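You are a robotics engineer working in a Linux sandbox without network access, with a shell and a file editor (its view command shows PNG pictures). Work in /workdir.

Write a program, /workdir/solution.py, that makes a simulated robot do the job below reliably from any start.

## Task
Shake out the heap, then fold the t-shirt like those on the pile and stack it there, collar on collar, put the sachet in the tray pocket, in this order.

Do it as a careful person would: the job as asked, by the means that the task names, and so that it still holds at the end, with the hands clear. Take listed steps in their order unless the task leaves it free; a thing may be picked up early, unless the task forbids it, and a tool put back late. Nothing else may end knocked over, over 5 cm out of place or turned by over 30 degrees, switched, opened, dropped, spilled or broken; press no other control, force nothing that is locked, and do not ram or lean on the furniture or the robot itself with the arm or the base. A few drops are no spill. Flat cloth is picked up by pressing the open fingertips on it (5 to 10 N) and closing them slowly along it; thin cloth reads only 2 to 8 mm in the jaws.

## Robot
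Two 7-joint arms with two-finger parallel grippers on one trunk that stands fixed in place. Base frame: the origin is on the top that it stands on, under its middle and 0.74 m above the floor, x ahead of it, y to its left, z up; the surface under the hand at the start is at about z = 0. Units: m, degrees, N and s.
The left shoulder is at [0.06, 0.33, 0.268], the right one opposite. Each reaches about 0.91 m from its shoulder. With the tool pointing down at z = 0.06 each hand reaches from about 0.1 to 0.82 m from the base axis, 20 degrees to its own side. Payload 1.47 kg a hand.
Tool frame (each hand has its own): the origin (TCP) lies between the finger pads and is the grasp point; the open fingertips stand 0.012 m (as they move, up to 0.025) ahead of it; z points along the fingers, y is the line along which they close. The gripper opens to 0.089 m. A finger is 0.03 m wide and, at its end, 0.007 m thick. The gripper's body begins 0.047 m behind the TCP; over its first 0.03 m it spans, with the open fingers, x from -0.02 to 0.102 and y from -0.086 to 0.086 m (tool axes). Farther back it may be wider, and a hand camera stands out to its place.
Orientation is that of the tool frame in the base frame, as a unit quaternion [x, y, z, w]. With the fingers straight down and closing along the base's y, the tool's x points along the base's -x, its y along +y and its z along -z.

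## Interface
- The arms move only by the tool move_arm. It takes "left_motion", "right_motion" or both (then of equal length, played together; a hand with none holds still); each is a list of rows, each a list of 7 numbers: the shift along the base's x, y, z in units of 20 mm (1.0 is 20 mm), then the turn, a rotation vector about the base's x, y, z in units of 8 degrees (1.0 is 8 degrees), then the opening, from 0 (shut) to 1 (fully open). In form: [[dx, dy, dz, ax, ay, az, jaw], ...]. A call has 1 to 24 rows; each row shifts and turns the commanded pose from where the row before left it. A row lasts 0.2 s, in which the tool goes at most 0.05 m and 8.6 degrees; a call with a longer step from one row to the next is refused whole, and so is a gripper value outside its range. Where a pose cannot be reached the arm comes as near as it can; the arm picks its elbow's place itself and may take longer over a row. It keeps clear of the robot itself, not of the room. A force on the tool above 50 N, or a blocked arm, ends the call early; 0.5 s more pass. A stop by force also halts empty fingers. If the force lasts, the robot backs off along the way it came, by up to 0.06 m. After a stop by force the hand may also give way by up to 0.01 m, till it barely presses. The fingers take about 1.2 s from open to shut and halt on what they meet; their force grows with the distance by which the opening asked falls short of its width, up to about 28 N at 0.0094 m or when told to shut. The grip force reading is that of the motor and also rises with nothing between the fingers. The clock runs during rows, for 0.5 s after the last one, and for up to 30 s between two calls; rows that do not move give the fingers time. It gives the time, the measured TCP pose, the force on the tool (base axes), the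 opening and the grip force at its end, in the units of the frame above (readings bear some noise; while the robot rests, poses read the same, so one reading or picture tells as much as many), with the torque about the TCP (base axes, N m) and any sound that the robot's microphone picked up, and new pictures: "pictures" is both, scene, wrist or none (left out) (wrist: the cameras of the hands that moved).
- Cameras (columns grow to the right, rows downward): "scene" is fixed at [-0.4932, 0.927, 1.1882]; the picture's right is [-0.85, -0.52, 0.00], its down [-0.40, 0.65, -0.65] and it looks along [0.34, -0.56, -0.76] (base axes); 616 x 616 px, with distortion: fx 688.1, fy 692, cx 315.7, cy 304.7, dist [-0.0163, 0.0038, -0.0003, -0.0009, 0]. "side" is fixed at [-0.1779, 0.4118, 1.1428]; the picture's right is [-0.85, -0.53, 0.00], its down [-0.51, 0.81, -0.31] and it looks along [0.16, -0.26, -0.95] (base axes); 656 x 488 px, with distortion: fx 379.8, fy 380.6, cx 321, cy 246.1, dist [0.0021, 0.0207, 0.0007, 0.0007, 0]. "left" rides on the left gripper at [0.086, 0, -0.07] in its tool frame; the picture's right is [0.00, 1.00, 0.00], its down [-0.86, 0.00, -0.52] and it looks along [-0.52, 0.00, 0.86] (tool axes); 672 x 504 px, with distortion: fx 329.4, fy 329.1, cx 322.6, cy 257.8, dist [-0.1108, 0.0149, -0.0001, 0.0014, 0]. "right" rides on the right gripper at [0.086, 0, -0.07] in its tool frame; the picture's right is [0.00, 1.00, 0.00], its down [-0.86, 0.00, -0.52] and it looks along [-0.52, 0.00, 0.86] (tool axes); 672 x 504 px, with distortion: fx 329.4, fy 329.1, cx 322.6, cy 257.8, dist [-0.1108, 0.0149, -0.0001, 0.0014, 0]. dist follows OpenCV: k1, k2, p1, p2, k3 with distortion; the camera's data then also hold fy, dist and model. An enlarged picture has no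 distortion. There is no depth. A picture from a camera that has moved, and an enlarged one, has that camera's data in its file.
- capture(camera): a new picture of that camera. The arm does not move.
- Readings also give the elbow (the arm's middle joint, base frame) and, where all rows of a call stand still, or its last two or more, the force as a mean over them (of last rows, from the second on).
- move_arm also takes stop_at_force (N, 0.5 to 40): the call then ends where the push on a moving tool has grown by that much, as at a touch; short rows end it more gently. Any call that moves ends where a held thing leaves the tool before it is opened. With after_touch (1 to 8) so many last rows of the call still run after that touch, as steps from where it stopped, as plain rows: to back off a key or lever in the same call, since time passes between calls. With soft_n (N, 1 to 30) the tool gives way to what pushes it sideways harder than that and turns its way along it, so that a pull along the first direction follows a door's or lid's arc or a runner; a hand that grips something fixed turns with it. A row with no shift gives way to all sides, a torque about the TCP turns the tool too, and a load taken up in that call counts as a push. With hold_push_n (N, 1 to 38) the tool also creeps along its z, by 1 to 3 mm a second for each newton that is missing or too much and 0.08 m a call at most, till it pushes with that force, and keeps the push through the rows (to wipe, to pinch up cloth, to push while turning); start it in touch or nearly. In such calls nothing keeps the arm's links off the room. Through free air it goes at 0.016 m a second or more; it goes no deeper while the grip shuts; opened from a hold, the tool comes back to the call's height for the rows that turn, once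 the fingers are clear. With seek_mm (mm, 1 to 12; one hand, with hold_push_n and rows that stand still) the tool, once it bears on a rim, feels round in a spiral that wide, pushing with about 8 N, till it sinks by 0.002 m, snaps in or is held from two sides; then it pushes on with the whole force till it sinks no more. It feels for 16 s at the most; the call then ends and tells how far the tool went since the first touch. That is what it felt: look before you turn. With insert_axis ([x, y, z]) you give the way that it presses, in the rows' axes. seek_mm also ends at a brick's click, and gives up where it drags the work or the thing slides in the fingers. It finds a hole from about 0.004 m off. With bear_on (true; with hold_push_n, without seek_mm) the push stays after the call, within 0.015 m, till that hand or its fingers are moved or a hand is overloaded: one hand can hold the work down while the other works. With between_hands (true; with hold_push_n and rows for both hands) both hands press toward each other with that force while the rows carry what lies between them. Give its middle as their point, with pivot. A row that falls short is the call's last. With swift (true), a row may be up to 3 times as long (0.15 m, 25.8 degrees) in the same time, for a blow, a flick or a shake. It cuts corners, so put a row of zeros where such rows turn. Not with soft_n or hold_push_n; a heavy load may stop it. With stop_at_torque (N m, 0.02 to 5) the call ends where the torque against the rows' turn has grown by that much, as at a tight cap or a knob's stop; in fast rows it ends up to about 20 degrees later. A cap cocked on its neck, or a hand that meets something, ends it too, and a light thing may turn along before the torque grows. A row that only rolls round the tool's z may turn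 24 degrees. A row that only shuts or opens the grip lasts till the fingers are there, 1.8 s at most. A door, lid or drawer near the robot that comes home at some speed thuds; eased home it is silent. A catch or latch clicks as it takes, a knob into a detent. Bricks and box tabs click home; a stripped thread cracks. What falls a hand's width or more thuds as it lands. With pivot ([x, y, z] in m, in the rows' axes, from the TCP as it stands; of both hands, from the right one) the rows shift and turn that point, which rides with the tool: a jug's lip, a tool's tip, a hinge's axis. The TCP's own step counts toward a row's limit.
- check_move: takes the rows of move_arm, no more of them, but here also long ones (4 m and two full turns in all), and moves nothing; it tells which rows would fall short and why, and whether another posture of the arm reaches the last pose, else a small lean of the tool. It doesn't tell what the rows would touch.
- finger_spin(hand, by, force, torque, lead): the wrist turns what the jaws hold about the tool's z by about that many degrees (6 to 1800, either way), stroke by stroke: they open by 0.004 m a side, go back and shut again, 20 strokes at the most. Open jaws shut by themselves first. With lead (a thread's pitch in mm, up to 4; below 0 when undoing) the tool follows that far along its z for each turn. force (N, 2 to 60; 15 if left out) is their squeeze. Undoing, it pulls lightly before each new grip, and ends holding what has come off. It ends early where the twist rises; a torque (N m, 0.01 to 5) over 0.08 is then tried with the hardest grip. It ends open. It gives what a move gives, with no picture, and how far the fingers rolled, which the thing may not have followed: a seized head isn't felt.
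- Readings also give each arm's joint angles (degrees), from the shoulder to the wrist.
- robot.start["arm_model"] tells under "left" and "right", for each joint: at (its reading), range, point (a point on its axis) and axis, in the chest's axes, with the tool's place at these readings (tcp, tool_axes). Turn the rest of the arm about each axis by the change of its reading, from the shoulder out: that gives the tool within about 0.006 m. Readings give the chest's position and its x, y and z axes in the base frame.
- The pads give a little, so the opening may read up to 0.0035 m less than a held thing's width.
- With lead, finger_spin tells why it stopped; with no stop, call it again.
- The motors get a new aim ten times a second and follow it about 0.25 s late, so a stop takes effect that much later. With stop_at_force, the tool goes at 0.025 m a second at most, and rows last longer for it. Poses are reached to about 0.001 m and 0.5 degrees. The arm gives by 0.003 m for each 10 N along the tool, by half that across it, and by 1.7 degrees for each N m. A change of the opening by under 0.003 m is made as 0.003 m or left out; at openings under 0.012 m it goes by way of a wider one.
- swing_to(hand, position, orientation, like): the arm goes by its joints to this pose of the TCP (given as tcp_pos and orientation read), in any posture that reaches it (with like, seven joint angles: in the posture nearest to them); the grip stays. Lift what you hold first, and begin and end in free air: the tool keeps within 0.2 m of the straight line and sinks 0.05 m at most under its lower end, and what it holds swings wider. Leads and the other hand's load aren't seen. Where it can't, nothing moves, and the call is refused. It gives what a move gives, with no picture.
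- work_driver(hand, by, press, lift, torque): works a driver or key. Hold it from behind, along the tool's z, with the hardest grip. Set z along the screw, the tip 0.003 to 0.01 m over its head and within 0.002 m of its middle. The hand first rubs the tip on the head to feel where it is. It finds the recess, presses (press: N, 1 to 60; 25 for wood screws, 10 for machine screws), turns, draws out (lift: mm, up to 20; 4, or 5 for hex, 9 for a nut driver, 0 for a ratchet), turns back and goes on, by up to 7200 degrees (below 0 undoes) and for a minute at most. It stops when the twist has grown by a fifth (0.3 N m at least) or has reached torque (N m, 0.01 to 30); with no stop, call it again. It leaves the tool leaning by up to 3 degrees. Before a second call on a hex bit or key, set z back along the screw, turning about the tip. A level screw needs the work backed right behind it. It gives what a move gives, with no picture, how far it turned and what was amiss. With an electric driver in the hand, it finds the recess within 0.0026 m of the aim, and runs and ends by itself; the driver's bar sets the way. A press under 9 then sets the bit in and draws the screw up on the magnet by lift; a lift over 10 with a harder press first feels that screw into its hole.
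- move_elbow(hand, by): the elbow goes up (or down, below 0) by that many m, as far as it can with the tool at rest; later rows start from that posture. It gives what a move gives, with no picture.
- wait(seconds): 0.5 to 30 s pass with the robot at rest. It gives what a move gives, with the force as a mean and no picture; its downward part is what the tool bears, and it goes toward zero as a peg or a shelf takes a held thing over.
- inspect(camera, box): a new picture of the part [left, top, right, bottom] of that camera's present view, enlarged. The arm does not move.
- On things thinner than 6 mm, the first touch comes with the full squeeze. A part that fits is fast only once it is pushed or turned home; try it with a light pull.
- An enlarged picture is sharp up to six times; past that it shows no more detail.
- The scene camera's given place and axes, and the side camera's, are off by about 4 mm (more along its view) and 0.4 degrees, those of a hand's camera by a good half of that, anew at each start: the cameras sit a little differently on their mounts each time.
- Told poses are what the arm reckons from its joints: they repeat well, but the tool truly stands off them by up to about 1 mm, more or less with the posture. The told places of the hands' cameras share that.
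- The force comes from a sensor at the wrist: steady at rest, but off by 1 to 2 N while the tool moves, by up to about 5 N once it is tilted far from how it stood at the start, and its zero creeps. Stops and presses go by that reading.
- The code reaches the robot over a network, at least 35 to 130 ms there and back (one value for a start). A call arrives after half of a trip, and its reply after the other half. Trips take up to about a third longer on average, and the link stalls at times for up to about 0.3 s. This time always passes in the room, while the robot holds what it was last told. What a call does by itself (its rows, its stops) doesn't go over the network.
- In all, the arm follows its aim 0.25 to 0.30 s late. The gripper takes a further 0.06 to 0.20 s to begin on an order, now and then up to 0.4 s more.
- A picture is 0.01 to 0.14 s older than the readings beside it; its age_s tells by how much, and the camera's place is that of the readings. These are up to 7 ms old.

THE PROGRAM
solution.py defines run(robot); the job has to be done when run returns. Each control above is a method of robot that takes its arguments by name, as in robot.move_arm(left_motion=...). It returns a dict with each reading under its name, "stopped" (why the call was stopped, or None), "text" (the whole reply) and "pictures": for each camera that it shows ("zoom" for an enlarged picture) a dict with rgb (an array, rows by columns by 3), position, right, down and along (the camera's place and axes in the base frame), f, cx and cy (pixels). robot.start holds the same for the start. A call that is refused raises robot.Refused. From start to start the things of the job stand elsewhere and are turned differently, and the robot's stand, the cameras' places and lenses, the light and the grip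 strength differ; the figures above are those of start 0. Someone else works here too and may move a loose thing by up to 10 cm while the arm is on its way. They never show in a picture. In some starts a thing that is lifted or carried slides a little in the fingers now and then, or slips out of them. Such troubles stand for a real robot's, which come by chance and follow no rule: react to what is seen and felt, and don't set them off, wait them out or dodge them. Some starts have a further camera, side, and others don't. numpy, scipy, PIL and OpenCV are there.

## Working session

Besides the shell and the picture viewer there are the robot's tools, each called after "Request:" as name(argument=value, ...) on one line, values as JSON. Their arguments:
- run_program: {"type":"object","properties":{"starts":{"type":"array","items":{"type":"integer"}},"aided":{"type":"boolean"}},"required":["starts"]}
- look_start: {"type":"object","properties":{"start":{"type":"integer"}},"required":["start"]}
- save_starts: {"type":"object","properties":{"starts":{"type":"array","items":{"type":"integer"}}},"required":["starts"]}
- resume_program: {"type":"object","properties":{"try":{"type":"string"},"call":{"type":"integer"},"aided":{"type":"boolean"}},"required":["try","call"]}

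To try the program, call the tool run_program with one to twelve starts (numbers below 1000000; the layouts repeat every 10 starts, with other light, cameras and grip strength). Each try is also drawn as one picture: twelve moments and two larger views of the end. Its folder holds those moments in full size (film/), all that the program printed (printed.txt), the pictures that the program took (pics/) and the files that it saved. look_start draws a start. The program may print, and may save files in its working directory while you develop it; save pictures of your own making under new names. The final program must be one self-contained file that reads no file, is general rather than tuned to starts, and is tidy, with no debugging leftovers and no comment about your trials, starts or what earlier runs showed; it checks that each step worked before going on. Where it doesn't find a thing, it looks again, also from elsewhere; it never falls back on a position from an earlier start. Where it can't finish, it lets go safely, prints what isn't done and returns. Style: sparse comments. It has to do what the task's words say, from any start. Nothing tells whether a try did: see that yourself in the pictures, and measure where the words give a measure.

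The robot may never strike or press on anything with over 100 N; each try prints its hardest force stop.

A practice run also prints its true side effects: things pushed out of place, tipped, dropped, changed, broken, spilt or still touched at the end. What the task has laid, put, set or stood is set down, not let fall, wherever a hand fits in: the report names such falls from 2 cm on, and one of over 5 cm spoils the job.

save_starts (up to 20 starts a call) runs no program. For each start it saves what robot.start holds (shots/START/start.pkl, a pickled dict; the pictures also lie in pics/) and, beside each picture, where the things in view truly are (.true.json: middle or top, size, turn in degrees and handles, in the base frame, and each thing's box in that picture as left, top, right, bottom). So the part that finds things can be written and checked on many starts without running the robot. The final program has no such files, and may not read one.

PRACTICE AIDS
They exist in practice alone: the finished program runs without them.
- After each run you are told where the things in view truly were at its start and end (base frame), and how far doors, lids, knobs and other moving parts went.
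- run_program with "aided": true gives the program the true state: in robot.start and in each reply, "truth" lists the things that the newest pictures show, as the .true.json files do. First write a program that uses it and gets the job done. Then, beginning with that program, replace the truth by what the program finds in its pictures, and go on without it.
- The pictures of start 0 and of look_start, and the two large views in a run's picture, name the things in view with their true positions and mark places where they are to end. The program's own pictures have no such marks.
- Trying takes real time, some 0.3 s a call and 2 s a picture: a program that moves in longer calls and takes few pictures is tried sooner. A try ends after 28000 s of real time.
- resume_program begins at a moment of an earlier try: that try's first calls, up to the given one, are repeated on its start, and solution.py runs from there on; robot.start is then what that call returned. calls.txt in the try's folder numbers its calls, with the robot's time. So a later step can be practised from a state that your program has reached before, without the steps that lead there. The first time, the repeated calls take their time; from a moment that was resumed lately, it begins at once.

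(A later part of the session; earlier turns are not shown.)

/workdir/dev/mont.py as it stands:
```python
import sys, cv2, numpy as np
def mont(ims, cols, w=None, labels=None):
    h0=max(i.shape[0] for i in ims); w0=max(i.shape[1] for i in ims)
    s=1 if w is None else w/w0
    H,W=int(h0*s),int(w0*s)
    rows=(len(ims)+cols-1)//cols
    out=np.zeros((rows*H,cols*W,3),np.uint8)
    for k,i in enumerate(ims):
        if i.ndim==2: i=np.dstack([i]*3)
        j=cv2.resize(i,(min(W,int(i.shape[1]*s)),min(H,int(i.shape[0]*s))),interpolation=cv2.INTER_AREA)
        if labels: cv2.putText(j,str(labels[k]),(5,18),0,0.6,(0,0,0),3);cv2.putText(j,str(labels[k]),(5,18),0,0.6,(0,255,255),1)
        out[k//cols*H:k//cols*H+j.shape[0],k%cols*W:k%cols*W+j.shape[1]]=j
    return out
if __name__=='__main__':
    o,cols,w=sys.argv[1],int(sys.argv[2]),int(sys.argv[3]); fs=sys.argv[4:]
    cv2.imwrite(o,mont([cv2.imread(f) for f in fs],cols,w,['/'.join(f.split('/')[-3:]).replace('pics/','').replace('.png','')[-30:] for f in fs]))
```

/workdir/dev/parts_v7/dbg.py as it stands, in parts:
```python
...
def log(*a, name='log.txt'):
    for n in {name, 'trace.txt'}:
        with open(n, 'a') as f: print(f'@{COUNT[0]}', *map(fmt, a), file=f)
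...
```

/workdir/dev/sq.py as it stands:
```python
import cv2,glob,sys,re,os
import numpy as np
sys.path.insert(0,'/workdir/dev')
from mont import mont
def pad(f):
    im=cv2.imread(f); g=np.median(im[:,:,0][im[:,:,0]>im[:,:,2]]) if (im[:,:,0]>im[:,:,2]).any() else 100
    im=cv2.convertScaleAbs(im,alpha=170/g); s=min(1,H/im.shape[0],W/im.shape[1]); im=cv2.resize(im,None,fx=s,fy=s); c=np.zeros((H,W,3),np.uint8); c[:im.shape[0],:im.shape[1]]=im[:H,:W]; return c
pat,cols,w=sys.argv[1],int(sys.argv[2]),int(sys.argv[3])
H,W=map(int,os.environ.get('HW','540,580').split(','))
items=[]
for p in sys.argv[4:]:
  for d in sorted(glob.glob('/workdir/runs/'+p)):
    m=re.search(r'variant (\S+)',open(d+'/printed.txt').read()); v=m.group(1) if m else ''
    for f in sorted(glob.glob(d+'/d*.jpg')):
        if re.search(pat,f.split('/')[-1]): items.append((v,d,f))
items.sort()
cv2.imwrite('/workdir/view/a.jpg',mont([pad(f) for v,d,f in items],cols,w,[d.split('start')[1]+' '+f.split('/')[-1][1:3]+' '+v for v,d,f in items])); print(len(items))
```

Request:
run_program(starts=[114,115,116,117,118,119,120,121,122,123,124,125])

```text
start 114: the program ran to its end; ended at 641 s after 319 calls; force stops 1, the hardest at 50 N; side effects: none; picture: runs/042_start114/film.png
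truly, at the start (base frame, m): blue t-shirt middle [0.336, -0.162, 0.028], its own corners (two of the hem, then the upper outer ends) [[0.272, -0.146, 0.002], [0.304, -0.233, 0.002], [0.335, -0.259, 0.001], [0.289, -0.081, 0.001]], the middle of its top edge [0.436, -0.179, 0.002], 20% lying open; sachet middle [0.11, -0.163, 0.011], turned -64.0 degrees; tray pocket top [-0.015, 0.571, 0.008], turned 93.0 degrees; crank wheel middle [0.434, 0.2, 0.775], turned -90.0 degrees
truly, at the end (base frame, m): blue t-shirt middle [0.147, 0.563, 0.063], its own corners (two of the hem, then the upper outer ends) [[0.226, 0.589, 0.058], [0.201, 0.539, 0.055], [0.206, 0.538, 0.056], [0.18, 0.609, 0.058]], the middle of its top edge [0.27, 0.551, 0.051], 27% lying open; sachet middle [-0.014, 0.579, 0.019], turned -178.0 degrees; tray pocket top [-0.015, 0.571, 0.008], turned 93.0 degrees; folded t-shirt middle [0.152, 0.577, 0.039], turned -86.0 degrees; linen tray middle [0.11, 0.577, 0.013], turned -87.0 degrees; folded t-shirt middle [0.161, 0.581, 0.018], turned -88.0 degrees
variant climb2
Shaking out again: stopped in row 19 (right hand): the force on the tool passed its limit at 50 N (the readings are from after the stop); the commanded pose is now the measured one
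[ WARN:0@2049.352] global loadsave.cpp:1063 imwrite_ Unsupported depth image for selected encoder is fallbacked to CV_8U.
Folding again: the t-shirt does not lie square on the pile
Done.

start 115: the program ran to its end; ended at 327 s after 166 calls; force stops 0; side effects: none; picture: runs/042_start115/film.png
truly, at the start (base frame, m): blue t-shirt middle [0.339, -0.179, 0.028], its own corners (two of the hem, then the upper outer ends) [[0.278, -0.157, 0.002], [0.3, -0.246, 0.002], [0.329, -0.275, 0.001], [0.301, -0.094, 0.001]], the middle of its top edge [0.437, -0.206, 0.002], 20% lying open; sachet middle [0.072, -0.156, 0.011], turned -75.0 degrees; tray pocket top [0.022, 0.523, 0.008], turned 106.0 degrees; lid board middle [0.519, 0.135, 0.746], turned -90.0 degrees; crank wheel middle [0.434, 0.2, 0.775], turned -90.0 degrees
truly, at the end (base frame, m): blue t-shirt middle [0.174, 0.566, 0.062], its own corners (two of the hem, then the upper outer ends) [[0.237, 0.619, 0.057], [0.245, 0.55, 0.059], [0.211, 0.612, 0.063], [0.205, 0.536, 0.062]], the middle of its top edge [0.298, 0.594, 0.052], 29% lying open; sachet middle [0.002, 0.599, 0.019], turned -169.0 degrees; tray pocket top [0.019, 0.532, 0.008], turned 105.0 degrees; folded t-shirt middle [0.181, 0.571, 0.039], turned -75.0 degrees; linen tray middle [0.14, 0.563, 0.013], turned -75.0 degrees; folded t-shirt middle [0.188, 0.579, 0.018], turned -76.0 degrees
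variant std
[ WARN:0@2131.829] global loadsave.cpp:1063 imwrite_ Unsupported depth image for selected encoder is fallbacked to CV_8U.
Done.

start 116: the program crashed; ended at 686 s after 331 calls; force stops 0; side effects: none; picture: runs/042_start116/film.png
truly, at the start (base frame, m): blue t-shirt middle [0.345, -0.198, 0.028], its own corners (two of the hem, then the upper outer ends) [[0.281, -0.183, 0.002], [0.314, -0.269, 0.002], [0.345, -0.295, 0.001], [0.297, -0.118, 0.001]], the middle of its top edge [0.446, -0.214, 0.002], 20% lying open; sachet middle [0.092, -0.159, 0.011], turned -86.0 degrees; tray pocket top [0.019, 0.575, 0.008], turned 88.0 degrees
truly, at the end (base frame, m): blue t-shirt middle [0.169, 0.555, 0.062], its own corners (two of the hem, then the upper outer ends) [[0.263, 0.578, 0.061], [0.249, 0.505, 0.058], [0.177, 0.573, 0.065], [0.213, 0.549, 0.055]], the middle of its top edge [0.278, 0.537, 0.051], 27% lying open; sachet middle [0.42, 0.029, 0.011], turned -121.0 degrees; tray pocket top [0.019, 0.575, 0.008], turned 88.0 degrees
variant across
Folding again: injected
Shaking out again: stopped in row 4 (left hand): the held thing left the tool; the commanded pose is now the measured one
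Shaking out again: stopped in row 4 (right hand): the held thing left the tool; the commanded pose is now the measured one
[ WARN:0@4813.819] global loadsave.cpp:1063 imwrite_ Unsupported depth image for selected encoder is fallbacked to CV_8U.
call budget

start 117: the program ran to its end; ended at 324 s after 155 calls; force stops 0; side effects: none; picture: runs/042_start117/film.png
truly, at the start (base frame, m): blue t-shirt middle [0.342, -0.175, 0.028], its own corners (two of the hem, then the upper outer ends) [[0.281, -0.15, 0.002], [0.3, -0.24, 0.002], [0.327, -0.27, 0.001], [0.307, -0.088, 0.001]], the middle of its top edge [0.438, -0.206, 0.002], 21% lying open; sachet middle [0.076, -0.141, 0.011], turned -95.0 degrees; tray pocket top [-0.006, 0.576, 0.008], turned 88.0 degrees
truly, at the end (base frame, m): blue t-shirt middle [0.155, 0.57, 0.062], its own corners (two of the hem, then the upper outer ends) [[0.23, 0.606, 0.06], [0.223, 0.521, 0.058], [0.203, 0.593, 0.073], [0.175, 0.612, 0.061]], the middle of its top edge [0.283, 0.58, 0.048], 29% lying open; sachet middle [-0.011, 0.585, 0.019], turned 177.0 degrees; tray pocket top [-0.006, 0.576, 0.008], turned 88.0 degrees; folded t-shirt middle [0.161, 0.569, 0.039], turned -91.0 degrees; linen tray middle [0.119, 0.573, 0.013], turned -92.0 degrees; folded t-shirt middle [0.168, 0.569, 0.018], turned -92.0 degrees
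variant nowipe
[ WARN:0@2151.596] global loadsave.cpp:1063 imwrite_ Unsupported depth image for selected encoder is fallbacked to CV_8U.
Done.

start 118: the program ran to its end; ended at 579 s after 266 calls; force stops 0; side effects: none; picture: runs/042_start118/film.png
truly, at the start (base frame, m): blue t-shirt middle [0.353, -0.16, 0.028], its own corners (two of the hem, then the upper outer ends) [[0.288, -0.159, 0.002], [0.338, -0.236, 0.002], [0.374, -0.255, 0.001], [0.29, -0.092, 0.001]], the middle of its top edge [0.455, -0.155, 0.002], 20% lying open; sachet middle [0.163, -0.142, 0.011], turned -110.0 degrees; tray pocket top [0.025, 0.549, 0.008], turned 88.0 degrees; crank wheel middle [0.484, 0.2, 0.775], turned -90.0 degrees; lid board middle [0.569, 0.135, 0.746], turned -90.0 degrees
truly, at the end (base frame, m): blue t-shirt middle [0.182, 0.54, 0.062], its own corners (two of the hem, then the upper outer ends) [[0.257, 0.573, 0.059], [0.245, 0.494, 0.055], [0.222, 0.58, 0.069], [0.223, 0.598, 0.058]], the middle of its top edge [0.304, 0.525, 0.051], 28% lying open; sachet middle [0.022, 0.596, 0.019], turned 177.0 degrees; tray pocket top [0.025, 0.549, 0.008], turned 88.0 degrees; folded t-shirt middle [0.191, 0.541, 0.039], turned -91.0 degrees; linen tray middle [0.15, 0.545, 0.013], turned -92.0 degrees; folded t-shirt middle [0.198, 0.541, 0.018], turned -93.0 degrees
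variant hem
Shaking out again: injected
[ WARN:0@4055.680] global loadsave.cpp:1063 imwrite_ Unsupported depth image for selected encoder is fallbacked to CV_8U.
Done.

start 119: the program crashed; ended at 740 s after 331 calls; force stops 0; side effects: cookout tee is still touched; picture: runs/042_start119/film.png
truly, at the start (base frame, m): blue t-shirt middle [0.36, -0.195, 0.028], its own corners (two of the hem, then the upper outer ends) [[0.295, -0.198, 0.002], [0.35, -0.272, 0.002], [0.388, -0.288, 0.001], [0.292, -0.131, 0.001]], the middle of its top edge [0.461, -0.182, 0.002], 20% lying open; sachet middle [0.069, -0.125, 0.011], turned -103.0 degrees; tray pocket top [-0.011, 0.545, 0.008], turned 99.0 degrees
truly, at the end (base frame, m): blue t-shirt middle [0.383, 0.027, 0.009], its own corners (two of the hem, then the upper outer ends) [[0.595, 0.097, 0.022], [0.591, 0.0, 0.008], [0.28, 0.082, 0.018], [0.272, 0.011, 0.028]], the middle of its top edge [0.186, 0.019, 0.002], 51% lying open; sachet middle [0.069, -0.125, 0.011], turned -103.0 degrees; tray pocket top [-0.011, 0.545, 0.008], turned 99.0 degrees
variant side
Folding again: injected
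Folding again: a side fold is not straight
call budget

start 120: the program ran to its end; ended at 310 s after 164 calls; force stops 0; side effects: none; picture: runs/042_start120/film.png
truly, at the start (base frame, m): blue t-shirt middle [0.323, -0.261, 0.028], its own corners (two of the hem, then the upper outer ends) [[0.26, -0.244, 0.002], [0.29, -0.331, 0.002], [0.32, -0.357, 0.001], [0.278, -0.179, 0.001]], the middle of its top edge [0.423, -0.28, 0.002], 20% lying open; sachet middle [0.075, -0.155, 0.011], turned -110.0 degrees; tray pocket top [0.001, 0.541, 0.008], turned 92.0 degrees
truly, at the end (base frame, m): blue t-shirt middle [0.157, 0.541, 0.062], its own corners (two of the hem, then the upper outer ends) [[0.222, 0.576, 0.058], [0.23, 0.506, 0.058], [0.197, 0.568, 0.066], [0.186, 0.508, 0.054]], the middle of its top edge [0.28, 0.552, 0.051], 29% lying open; sachet middle [-0.002, 0.588, 0.019], turned 1.0 degrees; tray pocket top [0.001, 0.541, 0.008], turned 92.0 degrees; folded t-shirt middle [0.168, 0.544, 0.039], turned -88.0 degrees; linen tray middle [0.126, 0.545, 0.013], turned -88.0 degrees; folded t-shirt middle [0.177, 0.547, 0.018], turned -89.0 degrees
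variant std
[ WARN:0@1901.681] global loadsave.cpp:1063 imwrite_ Unsupported depth image for selected encoder is fallbacked to CV_8U.
Done.

start 121: the program ran to its end; ended at 350 s after 174 calls; force stops 0; side effects: none; picture: runs/042_start121/film.png
truly, at the start (base frame, m): blue t-shirt middle [0.325, -0.181, 0.028], its own corners (two of the hem, then the upper outer ends) [[0.259, -0.176, 0.002], [0.305, -0.256, 0.002], [0.34, -0.276, 0.001], [0.265, -0.109, 0.001]], the middle of its top edge [0.426, -0.181, 0.002], 21% lying open; sachet middle [0.081, -0.141, 0.011], turned -115.0 degrees; tray pocket top [-0.014, 0.533, 0.008], turned 95.0 degrees
truly, at the end (base frame, m): blue t-shirt middle [0.14, 0.543, 0.063], its own corners (two of the hem, then the upper outer ends) [[0.209, 0.584, 0.063], [0.214, 0.521, 0.059], [0.194, 0.471, 0.059], [0.149, 0.579, 0.061]], the middle of its top edge [0.263, 0.557, 0.051], 27% lying open; sachet middle [-0.018, 0.583, 0.019], turned 5.0 degrees; tray pocket top [-0.014, 0.533, 0.008], turned 95.0 degrees; folded t-shirt middle [0.152, 0.546, 0.039], turned -84.0 degrees; linen tray middle [0.111, 0.545, 0.013], turned -85.0 degrees; folded t-shirt middle [0.161, 0.553, 0.018], turned -85.0 degrees
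variant relay
[ WARN:0@2244.486] global loadsave.cpp:1063 imwrite_ Unsupported depth image for selected encoder is fallbacked to CV_8U.
Done.

start 122: the program ran to its end; ended at 304 s after 154 calls; force stops 0; side effects: none; picture: runs/042_start122/film.png
truly, at the start (base frame, m): blue t-shirt middle [0.322, -0.241, 0.028], its own corners (two of the hem, then the upper outer ends) [[0.263, -0.212, 0.002], [0.276, -0.303, 0.002], [0.301, -0.335, 0.001], [0.293, -0.152, 0.001]], the middle of its top edge [0.417, -0.279, 0.002], 20% lying open; sachet middle [0.063, -0.142, 0.011], turned -123.0 degrees; tray pocket top [0.008, 0.574, 0.008], turned 88.0 degrees
truly, at the end (base frame, m): blue t-shirt middle [0.159, 0.57, 0.062], its own corners (two of the hem, then the upper outer ends) [[0.252, 0.593, 0.063], [0.231, 0.54, 0.055], [0.191, 0.609, 0.063], [0.158, 0.605, 0.058]], the middle of its top edge [0.276, 0.581, 0.051], 27% lying open; sachet middle [0.01, 0.59, 0.019], turned -3.0 degrees; tray pocket top [0.008, 0.574, 0.008], turned 88.0 degrees; folded t-shirt middle [0.174, 0.565, 0.039], turned -92.0 degrees; linen tray middle [0.132, 0.569, 0.013], turned -92.0 degrees; folded t-shirt middle [0.181, 0.565, 0.018], turned -93.0 degrees
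variant deep
[ WARN:0@2139.267] global loadsave.cpp:1063 imwrite_ Unsupported depth image for selected encoder is fallbacked to CV_8U.
Done.

start 123: the program ran to its end; ended at 351 s after 184 calls; force stops 0; side effects: none; picture: runs/042_start123/film.png
truly, at the start (base frame, m): blue t-shirt middle [0.326, -0.269, 0.028], its own corners (two of the hem, then the upper outer ends) [[0.264, -0.249, 0.002], [0.289, -0.337, 0.002], [0.318, -0.366, 0.001], [0.286, -0.185, 0.001]], the middle of its top edge [0.425, -0.294, 0.002], 20% lying open; sachet middle [0.097, -0.112, 0.011], turned -103.0 degrees; tray pocket top [-0.013, 0.545, 0.008], turned 100.0 degrees
truly, at the end (base frame, m): blue t-shirt middle [0.137, 0.566, 0.062], its own corners (two of the hem, then the upper outer ends) [[0.204, 0.613, 0.06], [0.217, 0.535, 0.058], [0.157, 0.601, 0.077], [0.102, 0.601, 0.065]], the middle of its top edge [0.265, 0.581, 0.051], 29% lying open; sachet middle [-0.02, 0.583, 0.019], turned 9.0 degrees; tray pocket top [-0.013, 0.545, 0.008], turned 100.0 degrees; folded t-shirt middle [0.152, 0.57, 0.039], turned -80.0 degrees; linen tray middle [0.111, 0.566, 0.013], turned -80.0 degrees; folded t-shirt middle [0.161, 0.579, 0.018], turned -81.0 degrees
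variant first
Shaking out again: injected
[ WARN:0@2471.032] global loadsave.cpp:1063 imwrite_ Unsupported depth image for selected encoder is fallbacked to CV_8U.
Done.

start 124: the program ran to its end; ended at 337 s after 171 calls; force stops 0; side effects: none; picture: runs/042_start124/film.png
truly, at the start (base frame, m): blue t-shirt middle [0.336, -0.162, 0.028], its own corners (two of the hem, then the upper outer ends) [[0.272, -0.146, 0.002], [0.304, -0.233, 0.002], [0.335, -0.259, 0.001], [0.289, -0.081, 0.001]], the middle of its top edge [0.436, -0.179, 0.002], 20% lying open; sachet middle [0.11, -0.163, 0.011], turned -64.0 degrees; tray pocket top [-0.014, 0.571, 0.008], turned 93.0 degrees
truly, at the end (base frame, m): blue t-shirt middle [0.144, 0.574, 0.063], its own corners (two of the hem, then the upper outer ends) [[0.215, 0.601, 0.062], [0.197, 0.557, 0.059], [0.192, 0.61, 0.069], [0.199, 0.563, 0.055]], the middle of its top edge [0.268, 0.578, 0.057], 28% lying open; sachet middle [-0.015, 0.589, 0.019], turned -178.0 degrees; tray pocket top [-0.014, 0.571, 0.008], turned 93.0 degrees; folded t-shirt middle [0.152, 0.577, 0.039], turned -86.0 degrees; linen tray middle [0.111, 0.577, 0.013], turned -87.0 degrees; folded t-shirt middle [0.162, 0.581, 0.018], turned -88.0 degrees
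variant deep
[ WARN:0@2348.999] global loadsave.cpp:1063 imwrite_ Unsupported depth image for selected encoder is fallbacked to CV_8U.
Done.

start 125: the program ran to its end; ended at 320 s after 156 calls; force stops 0; side effects: none; picture: runs/042_start125/film.png
truly, at the start (base frame, m): blue t-shirt middle [0.339, -0.179, 0.028], its own corners (two of the hem, then the upper outer ends) [[0.278, -0.157, 0.002], [0.3, -0.246, 0.002], [0.329, -0.275, 0.001], [0.301, -0.094, 0.001]], the middle of its top edge [0.437, -0.206, 0.002], 20% lying open; sachet middle [0.072, -0.156, 0.011], turned -75.0 degrees; tray pocket top [0.022, 0.523, 0.008], turned 106.0 degrees; lid board middle [0.519, 0.135, 0.746], turned -90.0 degrees
truly, at the end (base frame, m): blue t-shirt middle [0.164, 0.561, 0.062], its own corners (two of the hem, then the upper outer ends) [[0.249, 0.613, 0.063], [0.249, 0.559, 0.057], [0.18, 0.612, 0.064], [0.198, 0.562, 0.054]], the middle of its top edge [0.274, 0.603, 0.051], 26% lying open; sachet middle [0.011, 0.553, 0.019], turned -165.0 degrees; tray pocket top [0.022, 0.523, 0.008], turned 106.0 degrees; folded t-shirt middle [0.183, 0.566, 0.039], turned -74.0 degrees; linen tray middle [0.143, 0.557, 0.013], turned -74.0 degrees; folded t-shirt middle [0.191, 0.573, 0.018], turned -75.0 degrees
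variant std
[ WARN:0@2149.551] global loadsave.cpp:1063 imwrite_ Unsupported depth image for selected encoder is fallbacked to CV_8U.
Done.
```

```bash
cd /workdir; grep -B14 -A12 'passed its limit' runs/042_start114/trace.txt | cut -c1-170 | head -50; for d in runs/042_*; do echo $d $(grep -h variant $d/printed.txt) $(grep -h -e stacked -e 'in pocket' $d/log.txt | cut -d' ' -f2-); grep -B1 stacked $d/log.txt | grep pile | tail -1 | sed 's/.*), width/     width/'; done; HW=360,360 python dev/sq.py 'd99' 6 300 '042_*'
```

```text
@47 capture t=None real=1.2
@48 capture t=None real=1.0
@48 d05 spread [0.145, {frame: F([0.602 0.027] 0.0), corners: {1: [-0.006  0.16 ], -1: [-0.002 -0.149]}, face_up: False, score: 0.901}]
@48 flat {turn: 2.365, mid: [0.601 0.028], length: 0.446, lo: [0.887 0.864], hi: [0.912 0.904], slope: 0.051, sleeves: [1.338, 1.260], narrowest: 0.881, area: 0.145}
@48 smooth -1
@49 swing_to t=97.3 real=3.0
     l [0.2836, 0.1148, 0.1505] w=0.0887 g=0.0 F=[-0.1, -0.2, -0.1] q=[43, -26, 1, 155, 0, 51, 46]
@50 swing_to t=98.6 real=2.8
     r [0.2905, -0.1149, 0.1499] w=0.0887 g=0.0 F=[0.1, 0.0, 0.1] q=[42, -24, 1, 154, 1, 51, 40]
@51 move_arm t=100.0 real=6.1
     l [0.2826, 0.0944, 0.031] w=0.0293 g=1.8 F=[-0.5, 0.0, 0.1] q=[43, -2, 4, 159, 0, 24, 49]
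     r [0.2912, -0.0951, 0.0323] w=0.0253 g=0.1 F=[-0.2, 0.3, 0.2] q=[42, -1, 4, 158, 0, 24, 43]
@52 move_arm t=102.3 real=34.1
     l [0.2843, 0.0928, 0.0272] w=0.0248 g=0.9 F=[-0.2, 0.5, 10.5] q=[42, -1, 4, 159, 0, 22, 49]
@53 move_arm t=106.6 real=88.3 STOP=stopped in row 19 (right hand): the force on the tool passed its limit at 50 N (the readings are from after th
     r [0.2988, -0.1979, 0.0292] w=0.0253 g=0.0 F=[-0.1, -0.2, 0.0] q=[33, -11, -5, 170, -1, 20, 27]
@53 FAILED stopped in row 19 (right hand): the force on the tool passed its limit at 50 N (the readings are from after the stop); the commanded pose is now the measured o
@54 move_arm t=107.8 real=21.9
     l [0.285, 0.0915, 0.0273] w=0.044 g=0.0 F=[-0.6, -0.1, 0.3] q=[42, -1, 4, 158, 0, 22, 49]
     r [0.2991, -0.1974, 0.0292] w=0.0452 g=0.2 F=[0.0, 0.2, 0.0] q=[33, -11, -5, 170, -1, 20, 27]
@55 move_arm t=109.2 real=16.7
     l [0.2844, 0.0918, 0.1596] w=0.0887 g=0.0 F=[-0.5, 0.0, -0.1] q=[42, -23, 4, 152, 2, 51, 47]
     r [0.2996, -0.1976, 0.1611] w=0.0887 g=0.0 F=[-0.1, 0.1, 0.6] q=[32, -37, -3, 161, -2, 55, 28]
@56 swing_to t=110.6 real=1.9
     l [0.3023, 0.1597, 0.4157] w=0.0887 g=0.1 F=[-0.4, -0.2, 0.1] q=[51, -52, 2, 136, -24, 77, 54]
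@57 swing_to t=112.2 real=2.2
     r [0.303, -0.1, 0.4163] w=0.0887 g=0.1 F=[0.3, 0.2, -0.1] q=[59, -42, 2, 130, -26, 76, 63]
@58 capture t=None real=1.7
@59 capture t=None real=2.0
runs/042_start114 variant climb2 stacked [[ 0.025 -0.001], 1.023, 0.076] stacked [[ 0.008 -0.012], -5.763, 0.080] in pocket [0.047 0.01 ] 90.018
     width: 0.187, length: 0.221, z: 0.068, fill: 0.961, out: 0.008, motif: [-0.067  0.003]}
runs/042_start115 variant std stacked [[ 0.006 -0.004], -2.725, 0.076] in pocket [0.047 0.071] 86.899
     width: 0.194, length: 0.235, z: 0.064, fill: 0.951, out: 0.002, motif: [-0.07   0.001]}
runs/042_start116 variant across stacked [[ 0.002 -0.012], -3.457, 0.080]
     width: 0.188, length: 0.222, z: 0.068, fill: 0.952, out: 0.013, motif: [-0.068  0.004]}
runs/042_start117 variant nowipe stacked [[0.012 0.001], 0.577, 0.078] in pocket [0.042 0.009] 89.471
     width: 0.194, length: 0.237, z: 0.066, fill: 0.951, out: 0.003, motif: [-0.063  0.012]}
runs/042_start118 variant hem stacked [[ 0.004 -0.003], -2.653, 0.074] in pocket [0.043 0.048] 89.031
     width: 0.190, length: 0.238, z: 0.062, fill: 0.962, out: 0.005, motif: [-0.068 -0.007]}
runs/042_start119 variant side
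runs/042_start120 variant std stacked [[ 0.006 -0.004], -0.826, 0.074] in pocket [0.044 0.047] 89.563
     width: 0.198, length: 0.233, z: 0.062, fill: 0.940, out: 0.006, motif: [-0.065 -0.002]}
runs/042_start121 variant relay stacked [[ 0.004 -0. ], 0.191, 0.080] in pocket [0.047 0.05 ] 90.395
     width: 0.181, length: 0.227, z: 0.068, fill: 0.944, out: 0.003, motif: [-0.063  0.002]}
runs/042_start122 variant deep stacked [[-0. 0.002], 0.655, 0.080] in pocket [0.046 0.017] 89.553
     width: 0.178, length: 0.221, z: 0.068, fill: 0.963, out: 0.002, motif: [-0.069  0.006]}
runs/042_start123 variant first stacked [[ 0.002 -0.004], -2.278, 0.078] in pocket [0.045 0.039] 89.508
     width: 0.187, length: 0.231, z: 0.066, fill: 0.952, out: 0.003, motif: [-0.064  0.001]}
runs/042_start124 variant deep stacked [[ 0.006 -0.003], -3.606, 0.080] in pocket [0.045 0.019] 89.664
     width: 0.185, length: 0.224, z: 0.068, fill: 0.968, out: 0.006, motif: [-0.065  0.001]}
runs/042_start125 variant std stacked [[-0.004 -0.001], 0.199, 0.076] in pocket [0.043 0.052] 90.560
     width: 0.181, length: 0.223, z: 0.064, fill: 0.947, out: 0.003, motif: [-0.07   0.009]}
11
```

View /workdir/view/a.jpg

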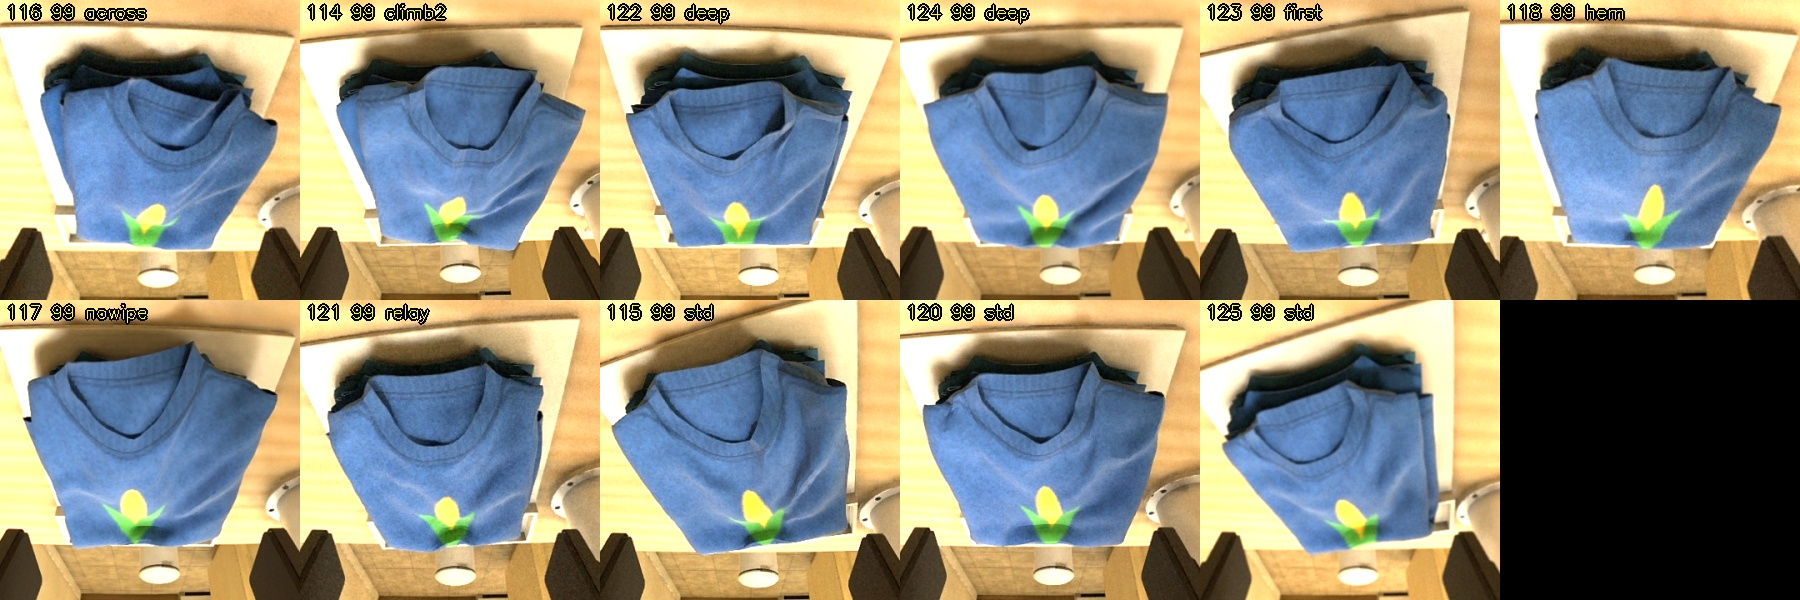

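```bash
cd /workdir; cat > /tmp/q.py <<'E'
import glob,re,numpy as np
for d in sorted(glob.glob('/workdir/runs/04[2]_*')+glob.glob('/workdir/runs/03[79]_*')):
    L=open(d+'/log.txt').read().splitlines(); pk=pl=None
    for l in L:
        m=re.search(r'(packet|pile) \{frame: F\(\[ *(\S+) +(\S+) *\] (\S+)\), width: (\S+), length: (\S+),.*motif: \[ *(\S+) +(\S+) *\]',l)
        if m:
            v=[float(x) for x in m.groups()[1:]]
            if m[1]=='packet': pk=v; pre=None
            else:
                if pk is not None and pre is None: pre=v
                pl=v
        m=re.search(r'stacked \[\[ *(\S+) +(\S+) *\], (\S+),',l)
        if m and pk:
            t=np.radians(pre[2]); o=np.array(pk[:2])-pre[:2]; b=-o[0]*np.sin(t)+o[1]*np.cos(t)
            print(d[-12:],f'before b {b:+.3f} turn {pk[2]-pre[2]:+.1f} w {pk[3]:.3f} motif {pk[6]:+.3f} | after a {float(m[1]):+.3f} b {float(m[2]):+.3f} turn {float(m[3]):+.1f} w {pl[3]:.3f} motif {pl[6]:+.3f}')
E
python /tmp/q.py; for s in 116 119; do echo == $s; cat runs/042_start$s/log.txt | awk '/INJECTED/{p=1} p' | grep -v -e pull -e collar -e wads -e hover -e 'pile {' -e 'park for' -e ' side -*1 ' -e pocket -e sachet -e ' take ' -e 'grip 0' -e height -e across -e ' ends ' | sed -e 's/corners: {[^}]*}, //' -e 's/narrowest.*//' -e 's/lo: .*slope/slope/'| cut -c1-130; done
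```

```text
/037_start80 before b -0.005 turn +0.8 w 0.192 motif -0.001 | after a +0.002 b +0.001 turn +1.8 w 0.189 motif -0.001
/037_start81 before b -0.001 turn +0.1 w 0.183 motif +0.003 | after a +0.003 b +0.001 turn -0.2 w 0.181 motif +0.002
/037_start83 before b +0.001 turn +0.7 w 0.186 motif +0.003 | after a +0.005 b -0.002 turn -0.2 w 0.183 motif +0.003
/037_start84 before b -0.006 turn +0.5 w 0.180 motif +0.002 | after a +0.005 b -0.004 turn -2.0 w 0.180 motif +0.002
/037_start85 before b -0.006 turn -1.7 w 0.188 motif +0.006 | after a +0.006 b +0.000 turn -2.1 w 0.182 motif +0.002
/037_start87 before b -0.005 turn +1.5 w 0.184 motif +0.004 | after a +0.004 b -0.002 turn -1.1 w 0.184 motif +0.003
/037_start89 before b -0.004 turn +1.0 w 0.193 motif +0.004 | after a +0.005 b -0.005 turn -4.8 w 0.188 motif -0.001
039_start100 before b -0.005 turn +0.8 w 0.186 motif +0.007 | after a +0.005 b -0.001 turn -0.1 w 0.185 motif +0.005
039_start103 before b -0.005 turn -0.6 w 0.186 motif -0.003 | after a +0.011 b -0.003 turn -0.4 w 0.187 motif -0.001
/039_start94 before b -0.004 turn +0.8 w 0.187 motif +0.009 | after a +0.068 b +0.001 turn +0.3 w 0.182 motif +0.006
/039_start94 before b -0.008 turn -4.3 w 0.190 motif +0.012 | after a +0.005 b -0.003 turn -1.7 w 0.189 motif +0.008
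/039_start95 before b -0.002 turn +0.3 w 0.191 motif -0.012 | after a +0.012 b -0.008 turn -4.0 w 0.187 motif -0.010
/039_start96 before b -0.009 turn +0.3 w 0.181 motif +0.003 | after a +0.008 b -0.004 turn -1.4 w 0.181 motif +0.002
/039_start97 before b -0.004 turn +1.0 w 0.187 motif +0.000 | after a +0.024 b -0.001 turn -0.4 w 0.178 motif +0.000
/039_start98 before b +0.001 turn -0.1 w 0.187 motif +0.007 | after a +0.003 b -0.005 turn -1.6 w 0.182 motif +0.007
/039_start99 before b -0.006 turn +0.3 w 0.200 motif +0.024 | after a +0.003 b -0.001 turn +0.2 w 0.194 motif +0.022
042_start114 before b -0.006 turn +0.3 w 0.189 motif +0.012 | after a +0.025 b -0.001 turn +1.0 w 0.184 motif +0.007
042_start114 before b -0.003 turn +1.6 w 0.184 motif +0.005 | after a +0.008 b -0.012 turn -5.8 w 0.187 motif +0.003
042_start115 before b -0.003 turn -2.0 w 0.200 motif +0.004 | after a +0.006 b -0.004 turn -2.7 w 0.194 motif +0.001
042_start116 before b -0.004 turn +0.1 w 0.182 motif +0.004 | after a +0.002 b -0.012 turn -3.5 w 0.188 motif +0.004
042_start117 before b +0.000 turn +2.1 w 0.203 motif +0.014 | after a +0.012 b +0.001 turn +0.6 w 0.194 motif +0.012
042_start118 before b -0.003 turn +0.9 w 0.191 motif -0.003 | after a +0.004 b -0.003 turn -2.7 w 0.190 motif -0.007
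042_start120 before b -0.003 turn +1.9 w 0.196 motif -0.003 | after a +0.006 b -0.004 turn -0.8 w 0.198 motif -0.002
042_start121 before b -0.003 turn +1.5 w 0.186 motif +0.003 | after a +0.004 b -0.000 turn +0.2 w 0.181 motif +0.002
042_start122 before b -0.003 turn -0.9 w 0.180 motif +0.007 | after a -0.000 b +0.002 turn +0.7 w 0.178 motif +0.006
042_start123 before b -0.003 turn +1.3 w 0.190 motif +0.004 | after a +0.002 b -0.004 turn -2.3 w 0.187 motif +0.001
042_start124 before b -0.001 turn +0.5 w 0.190 motif +0.004 | after a +0.006 b -0.003 turn -3.6 w 0.185 motif +0.001
042_start125 before b -0.006 turn +0.2 w 0.179 motif +0.010 | after a -0.004 b -0.001 turn +0.2 w 0.181 motif +0.009
== 116
@88 INJECTED
@88 FAILED injected
@100 d09 spread [0.046, None]
@108 FAILED stopped in row 4 (left hand): the held thing left the tool; the commanded pose is now the measured one
@120 d11 spread [0.035, None]
@128 FAILED stopped in row 4 (right hand): the held thing left the tool; the commanded pose is now the measured one
@140 d13 spread [0.033, None]
@152 span 0.204
@159 d15 spread [0.050, None]
@168 span 0.217
@175 d17 spread [0.094, None]
@184 span 0.426
@191 d19 spread [0.104, None]
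@200 span 0.287
@207 d21 spread [0.087, None]
@216 span 0.343
@223 d23 spread [0.134, {frame: F([ 0.432 -0.173] -80.0), face_up: False, score: 0.921}]
@223 hem grips {left: [[ 0.564 -0.137], 100, 190.000], right: [[ 0.303 -0.185], 100, 190.000]} True
@232 span 0.280
@242 d24 spread [0.143, {frame: F([0.607 0.027] 0.0), face_up: False, score: 0.907}]
@242 flat {turn: 0.765, mid: [0.605 0.027], length: 0.438, slope: 0.042, sleeves: [1.330, 1.106], 
@254 d25 side [-0.004 -0.003 -0.004 -0.005 -0.008 -0.01  -0.01  -0.01 ]
@266 d26 side [-0.005 -0.005 -0.003 -0.003 -0.007 -0.009 -0.008 -0.007]
@279 d27 packet {frame: F([0.529 0.025] 0.8), width: 0.181, length: 0.223, z: 0.022, fill: 0.941, out: 0.003, motif: [-0.069  0.00
@291 d29 packet {frame: F([0.486 0.563] 0.5), width: 0.182, length: 0.222, z: 0.022, fill: 0.950, out: 0.002, motif: [-0.065  0.00
@305 stacked [[ 0.002 -0.012], -3.457, 0.080]
== 119
@76 INJECTED
@76 FAILED injected
@88 d08 spread [0.076, None]
@97 span 0.396
@104 d10 spread [0.109, {frame: F([ 0.402 -0.163] -112.0), face_up: False, score: 0.684}]
@104 hem grips {left: [[ 0.579 -0.158], 68, 158.000], right: [[ 0.277 -0.085], 68, 158.000]} True
@113 span 0.351
@120 d12 spread [0.126, {frame: F([0.432 0.232] 80.0), face_up: True, score: 0.867}]
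@120 hem grips {left: [[0.569 0.197], 260, 170.000], right: [[0.317 0.236], 260, 170.000]} True
@129 span 0.271
@139 d13 spread [0.136, {frame: F([0.607 0.022] 0.0), face_up: False, score: 0.961}]
@139 flat {turn: 0.135, mid: [0.608 0.022], length: 0.436, slope: 0.041, sleeves: [1.057, 1.062], 
@151 d14 side [-0.037 -0.019 -0.011 -0.008 -0.007 -0.006 -0.005 -0.006]
@151 FAILED a side fold is not straight
@155 d15 spread [0.103, None]
@164 span 0.436
@171 d17 spread [0.116, {frame: F([0.422 0.217] 104.0), face_up: True, score: 0.744}]
@171 hem grips {left: [[0.567 0.234], 284, 194.000], right: [[0.321 0.178], 284, 194.000]} True
@180 span 0.272
@190 d18 spread [0.118, {frame: F([0.612 0.017] -4.0), face_up: False, score: 0.770}]
@190 flat {turn: 19.802, mid: [0.614 0.052], length: 0.429, slope: 0.223, sleeves: [1.273, 0.633], 
@190 hem grips {left: [[0.595 0.156], 176, 266.000], right: [[ 0.592 -0.094], 176, 86.000]} True
@199 span 0.269
@209 d19 spread [0.127, {frame: F([0.602 0.022] 0.0), face_up: False, score: 0.892}]
@209 flat {turn: 1.481, mid: [0.603 0.025], length: 0.443, slope: 0.063, sleeves: [1.110, 0.945], 
@209 hem grips {left: [[0.58  0.162], 180, 270.000], right: [[ 0.586 -0.107], 180, 90.000]} True
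@218 span 0.286
@228 d20 spread [0.126, {frame: F([0.597 0.027] 0.0), face_up: False, score: 0.959}]
@228 flat {turn: -0.908, mid: [0.6   0.027], length: 0.442, slope: 0.068, sleeves: [0.819, 0.976], 
@228 hem grips {left: [[0.578 0.17 ], 180, 270.000], right: [[ 0.582 -0.111], 180, 90.000]} True
@237 span 0.301
@247 d21 spread [0.125, {frame: F([0.597 0.017] 0.0), face_up: False, score: 0.957}]
@247 flat {turn: 1.271, mid: [0.598 0.017], length: 0.432, slope: 0.054, sleeves: [0.883, 0.922], 
@256 span 0.519
@263 d23 spread [0.094, None]
@272 span 0.463
@279 d25 spread [0.099, {frame: F([0.282 0.042] -180.0), face_up: True, score: 0.844}]
@279 hem grips {left: [[0.305 0.175], 0, 270.000], right: [[ 0.303 -0.08 ], 0, 90.000]} True
@288 span 0.274
@298 d26 spread [0.136, {frame: F([0.617 0.017] 0.0), face_up: False, score: 0.896}]
@298 flat {turn: 1.321, mid: [0.614 0.023], length: 0.442, slope: 0.045, sleeves: [1.138, 1.070], 
@298 smooth 1
@304 smooth -1
@314 d27 spread [0.141, {frame: F([0.607 0.022] 0.0), face_up: False, score: 0.922}]
@314 flat {turn: -0.395, mid: [0.606 0.021], length: 0.428, slope: 0.039, sleeves: [1.348, 1.377], 
@326 d28 side [-0.018 -0.013 -0.01  -0.009 -0.009 -0.009 -0.01  -0.009]
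```

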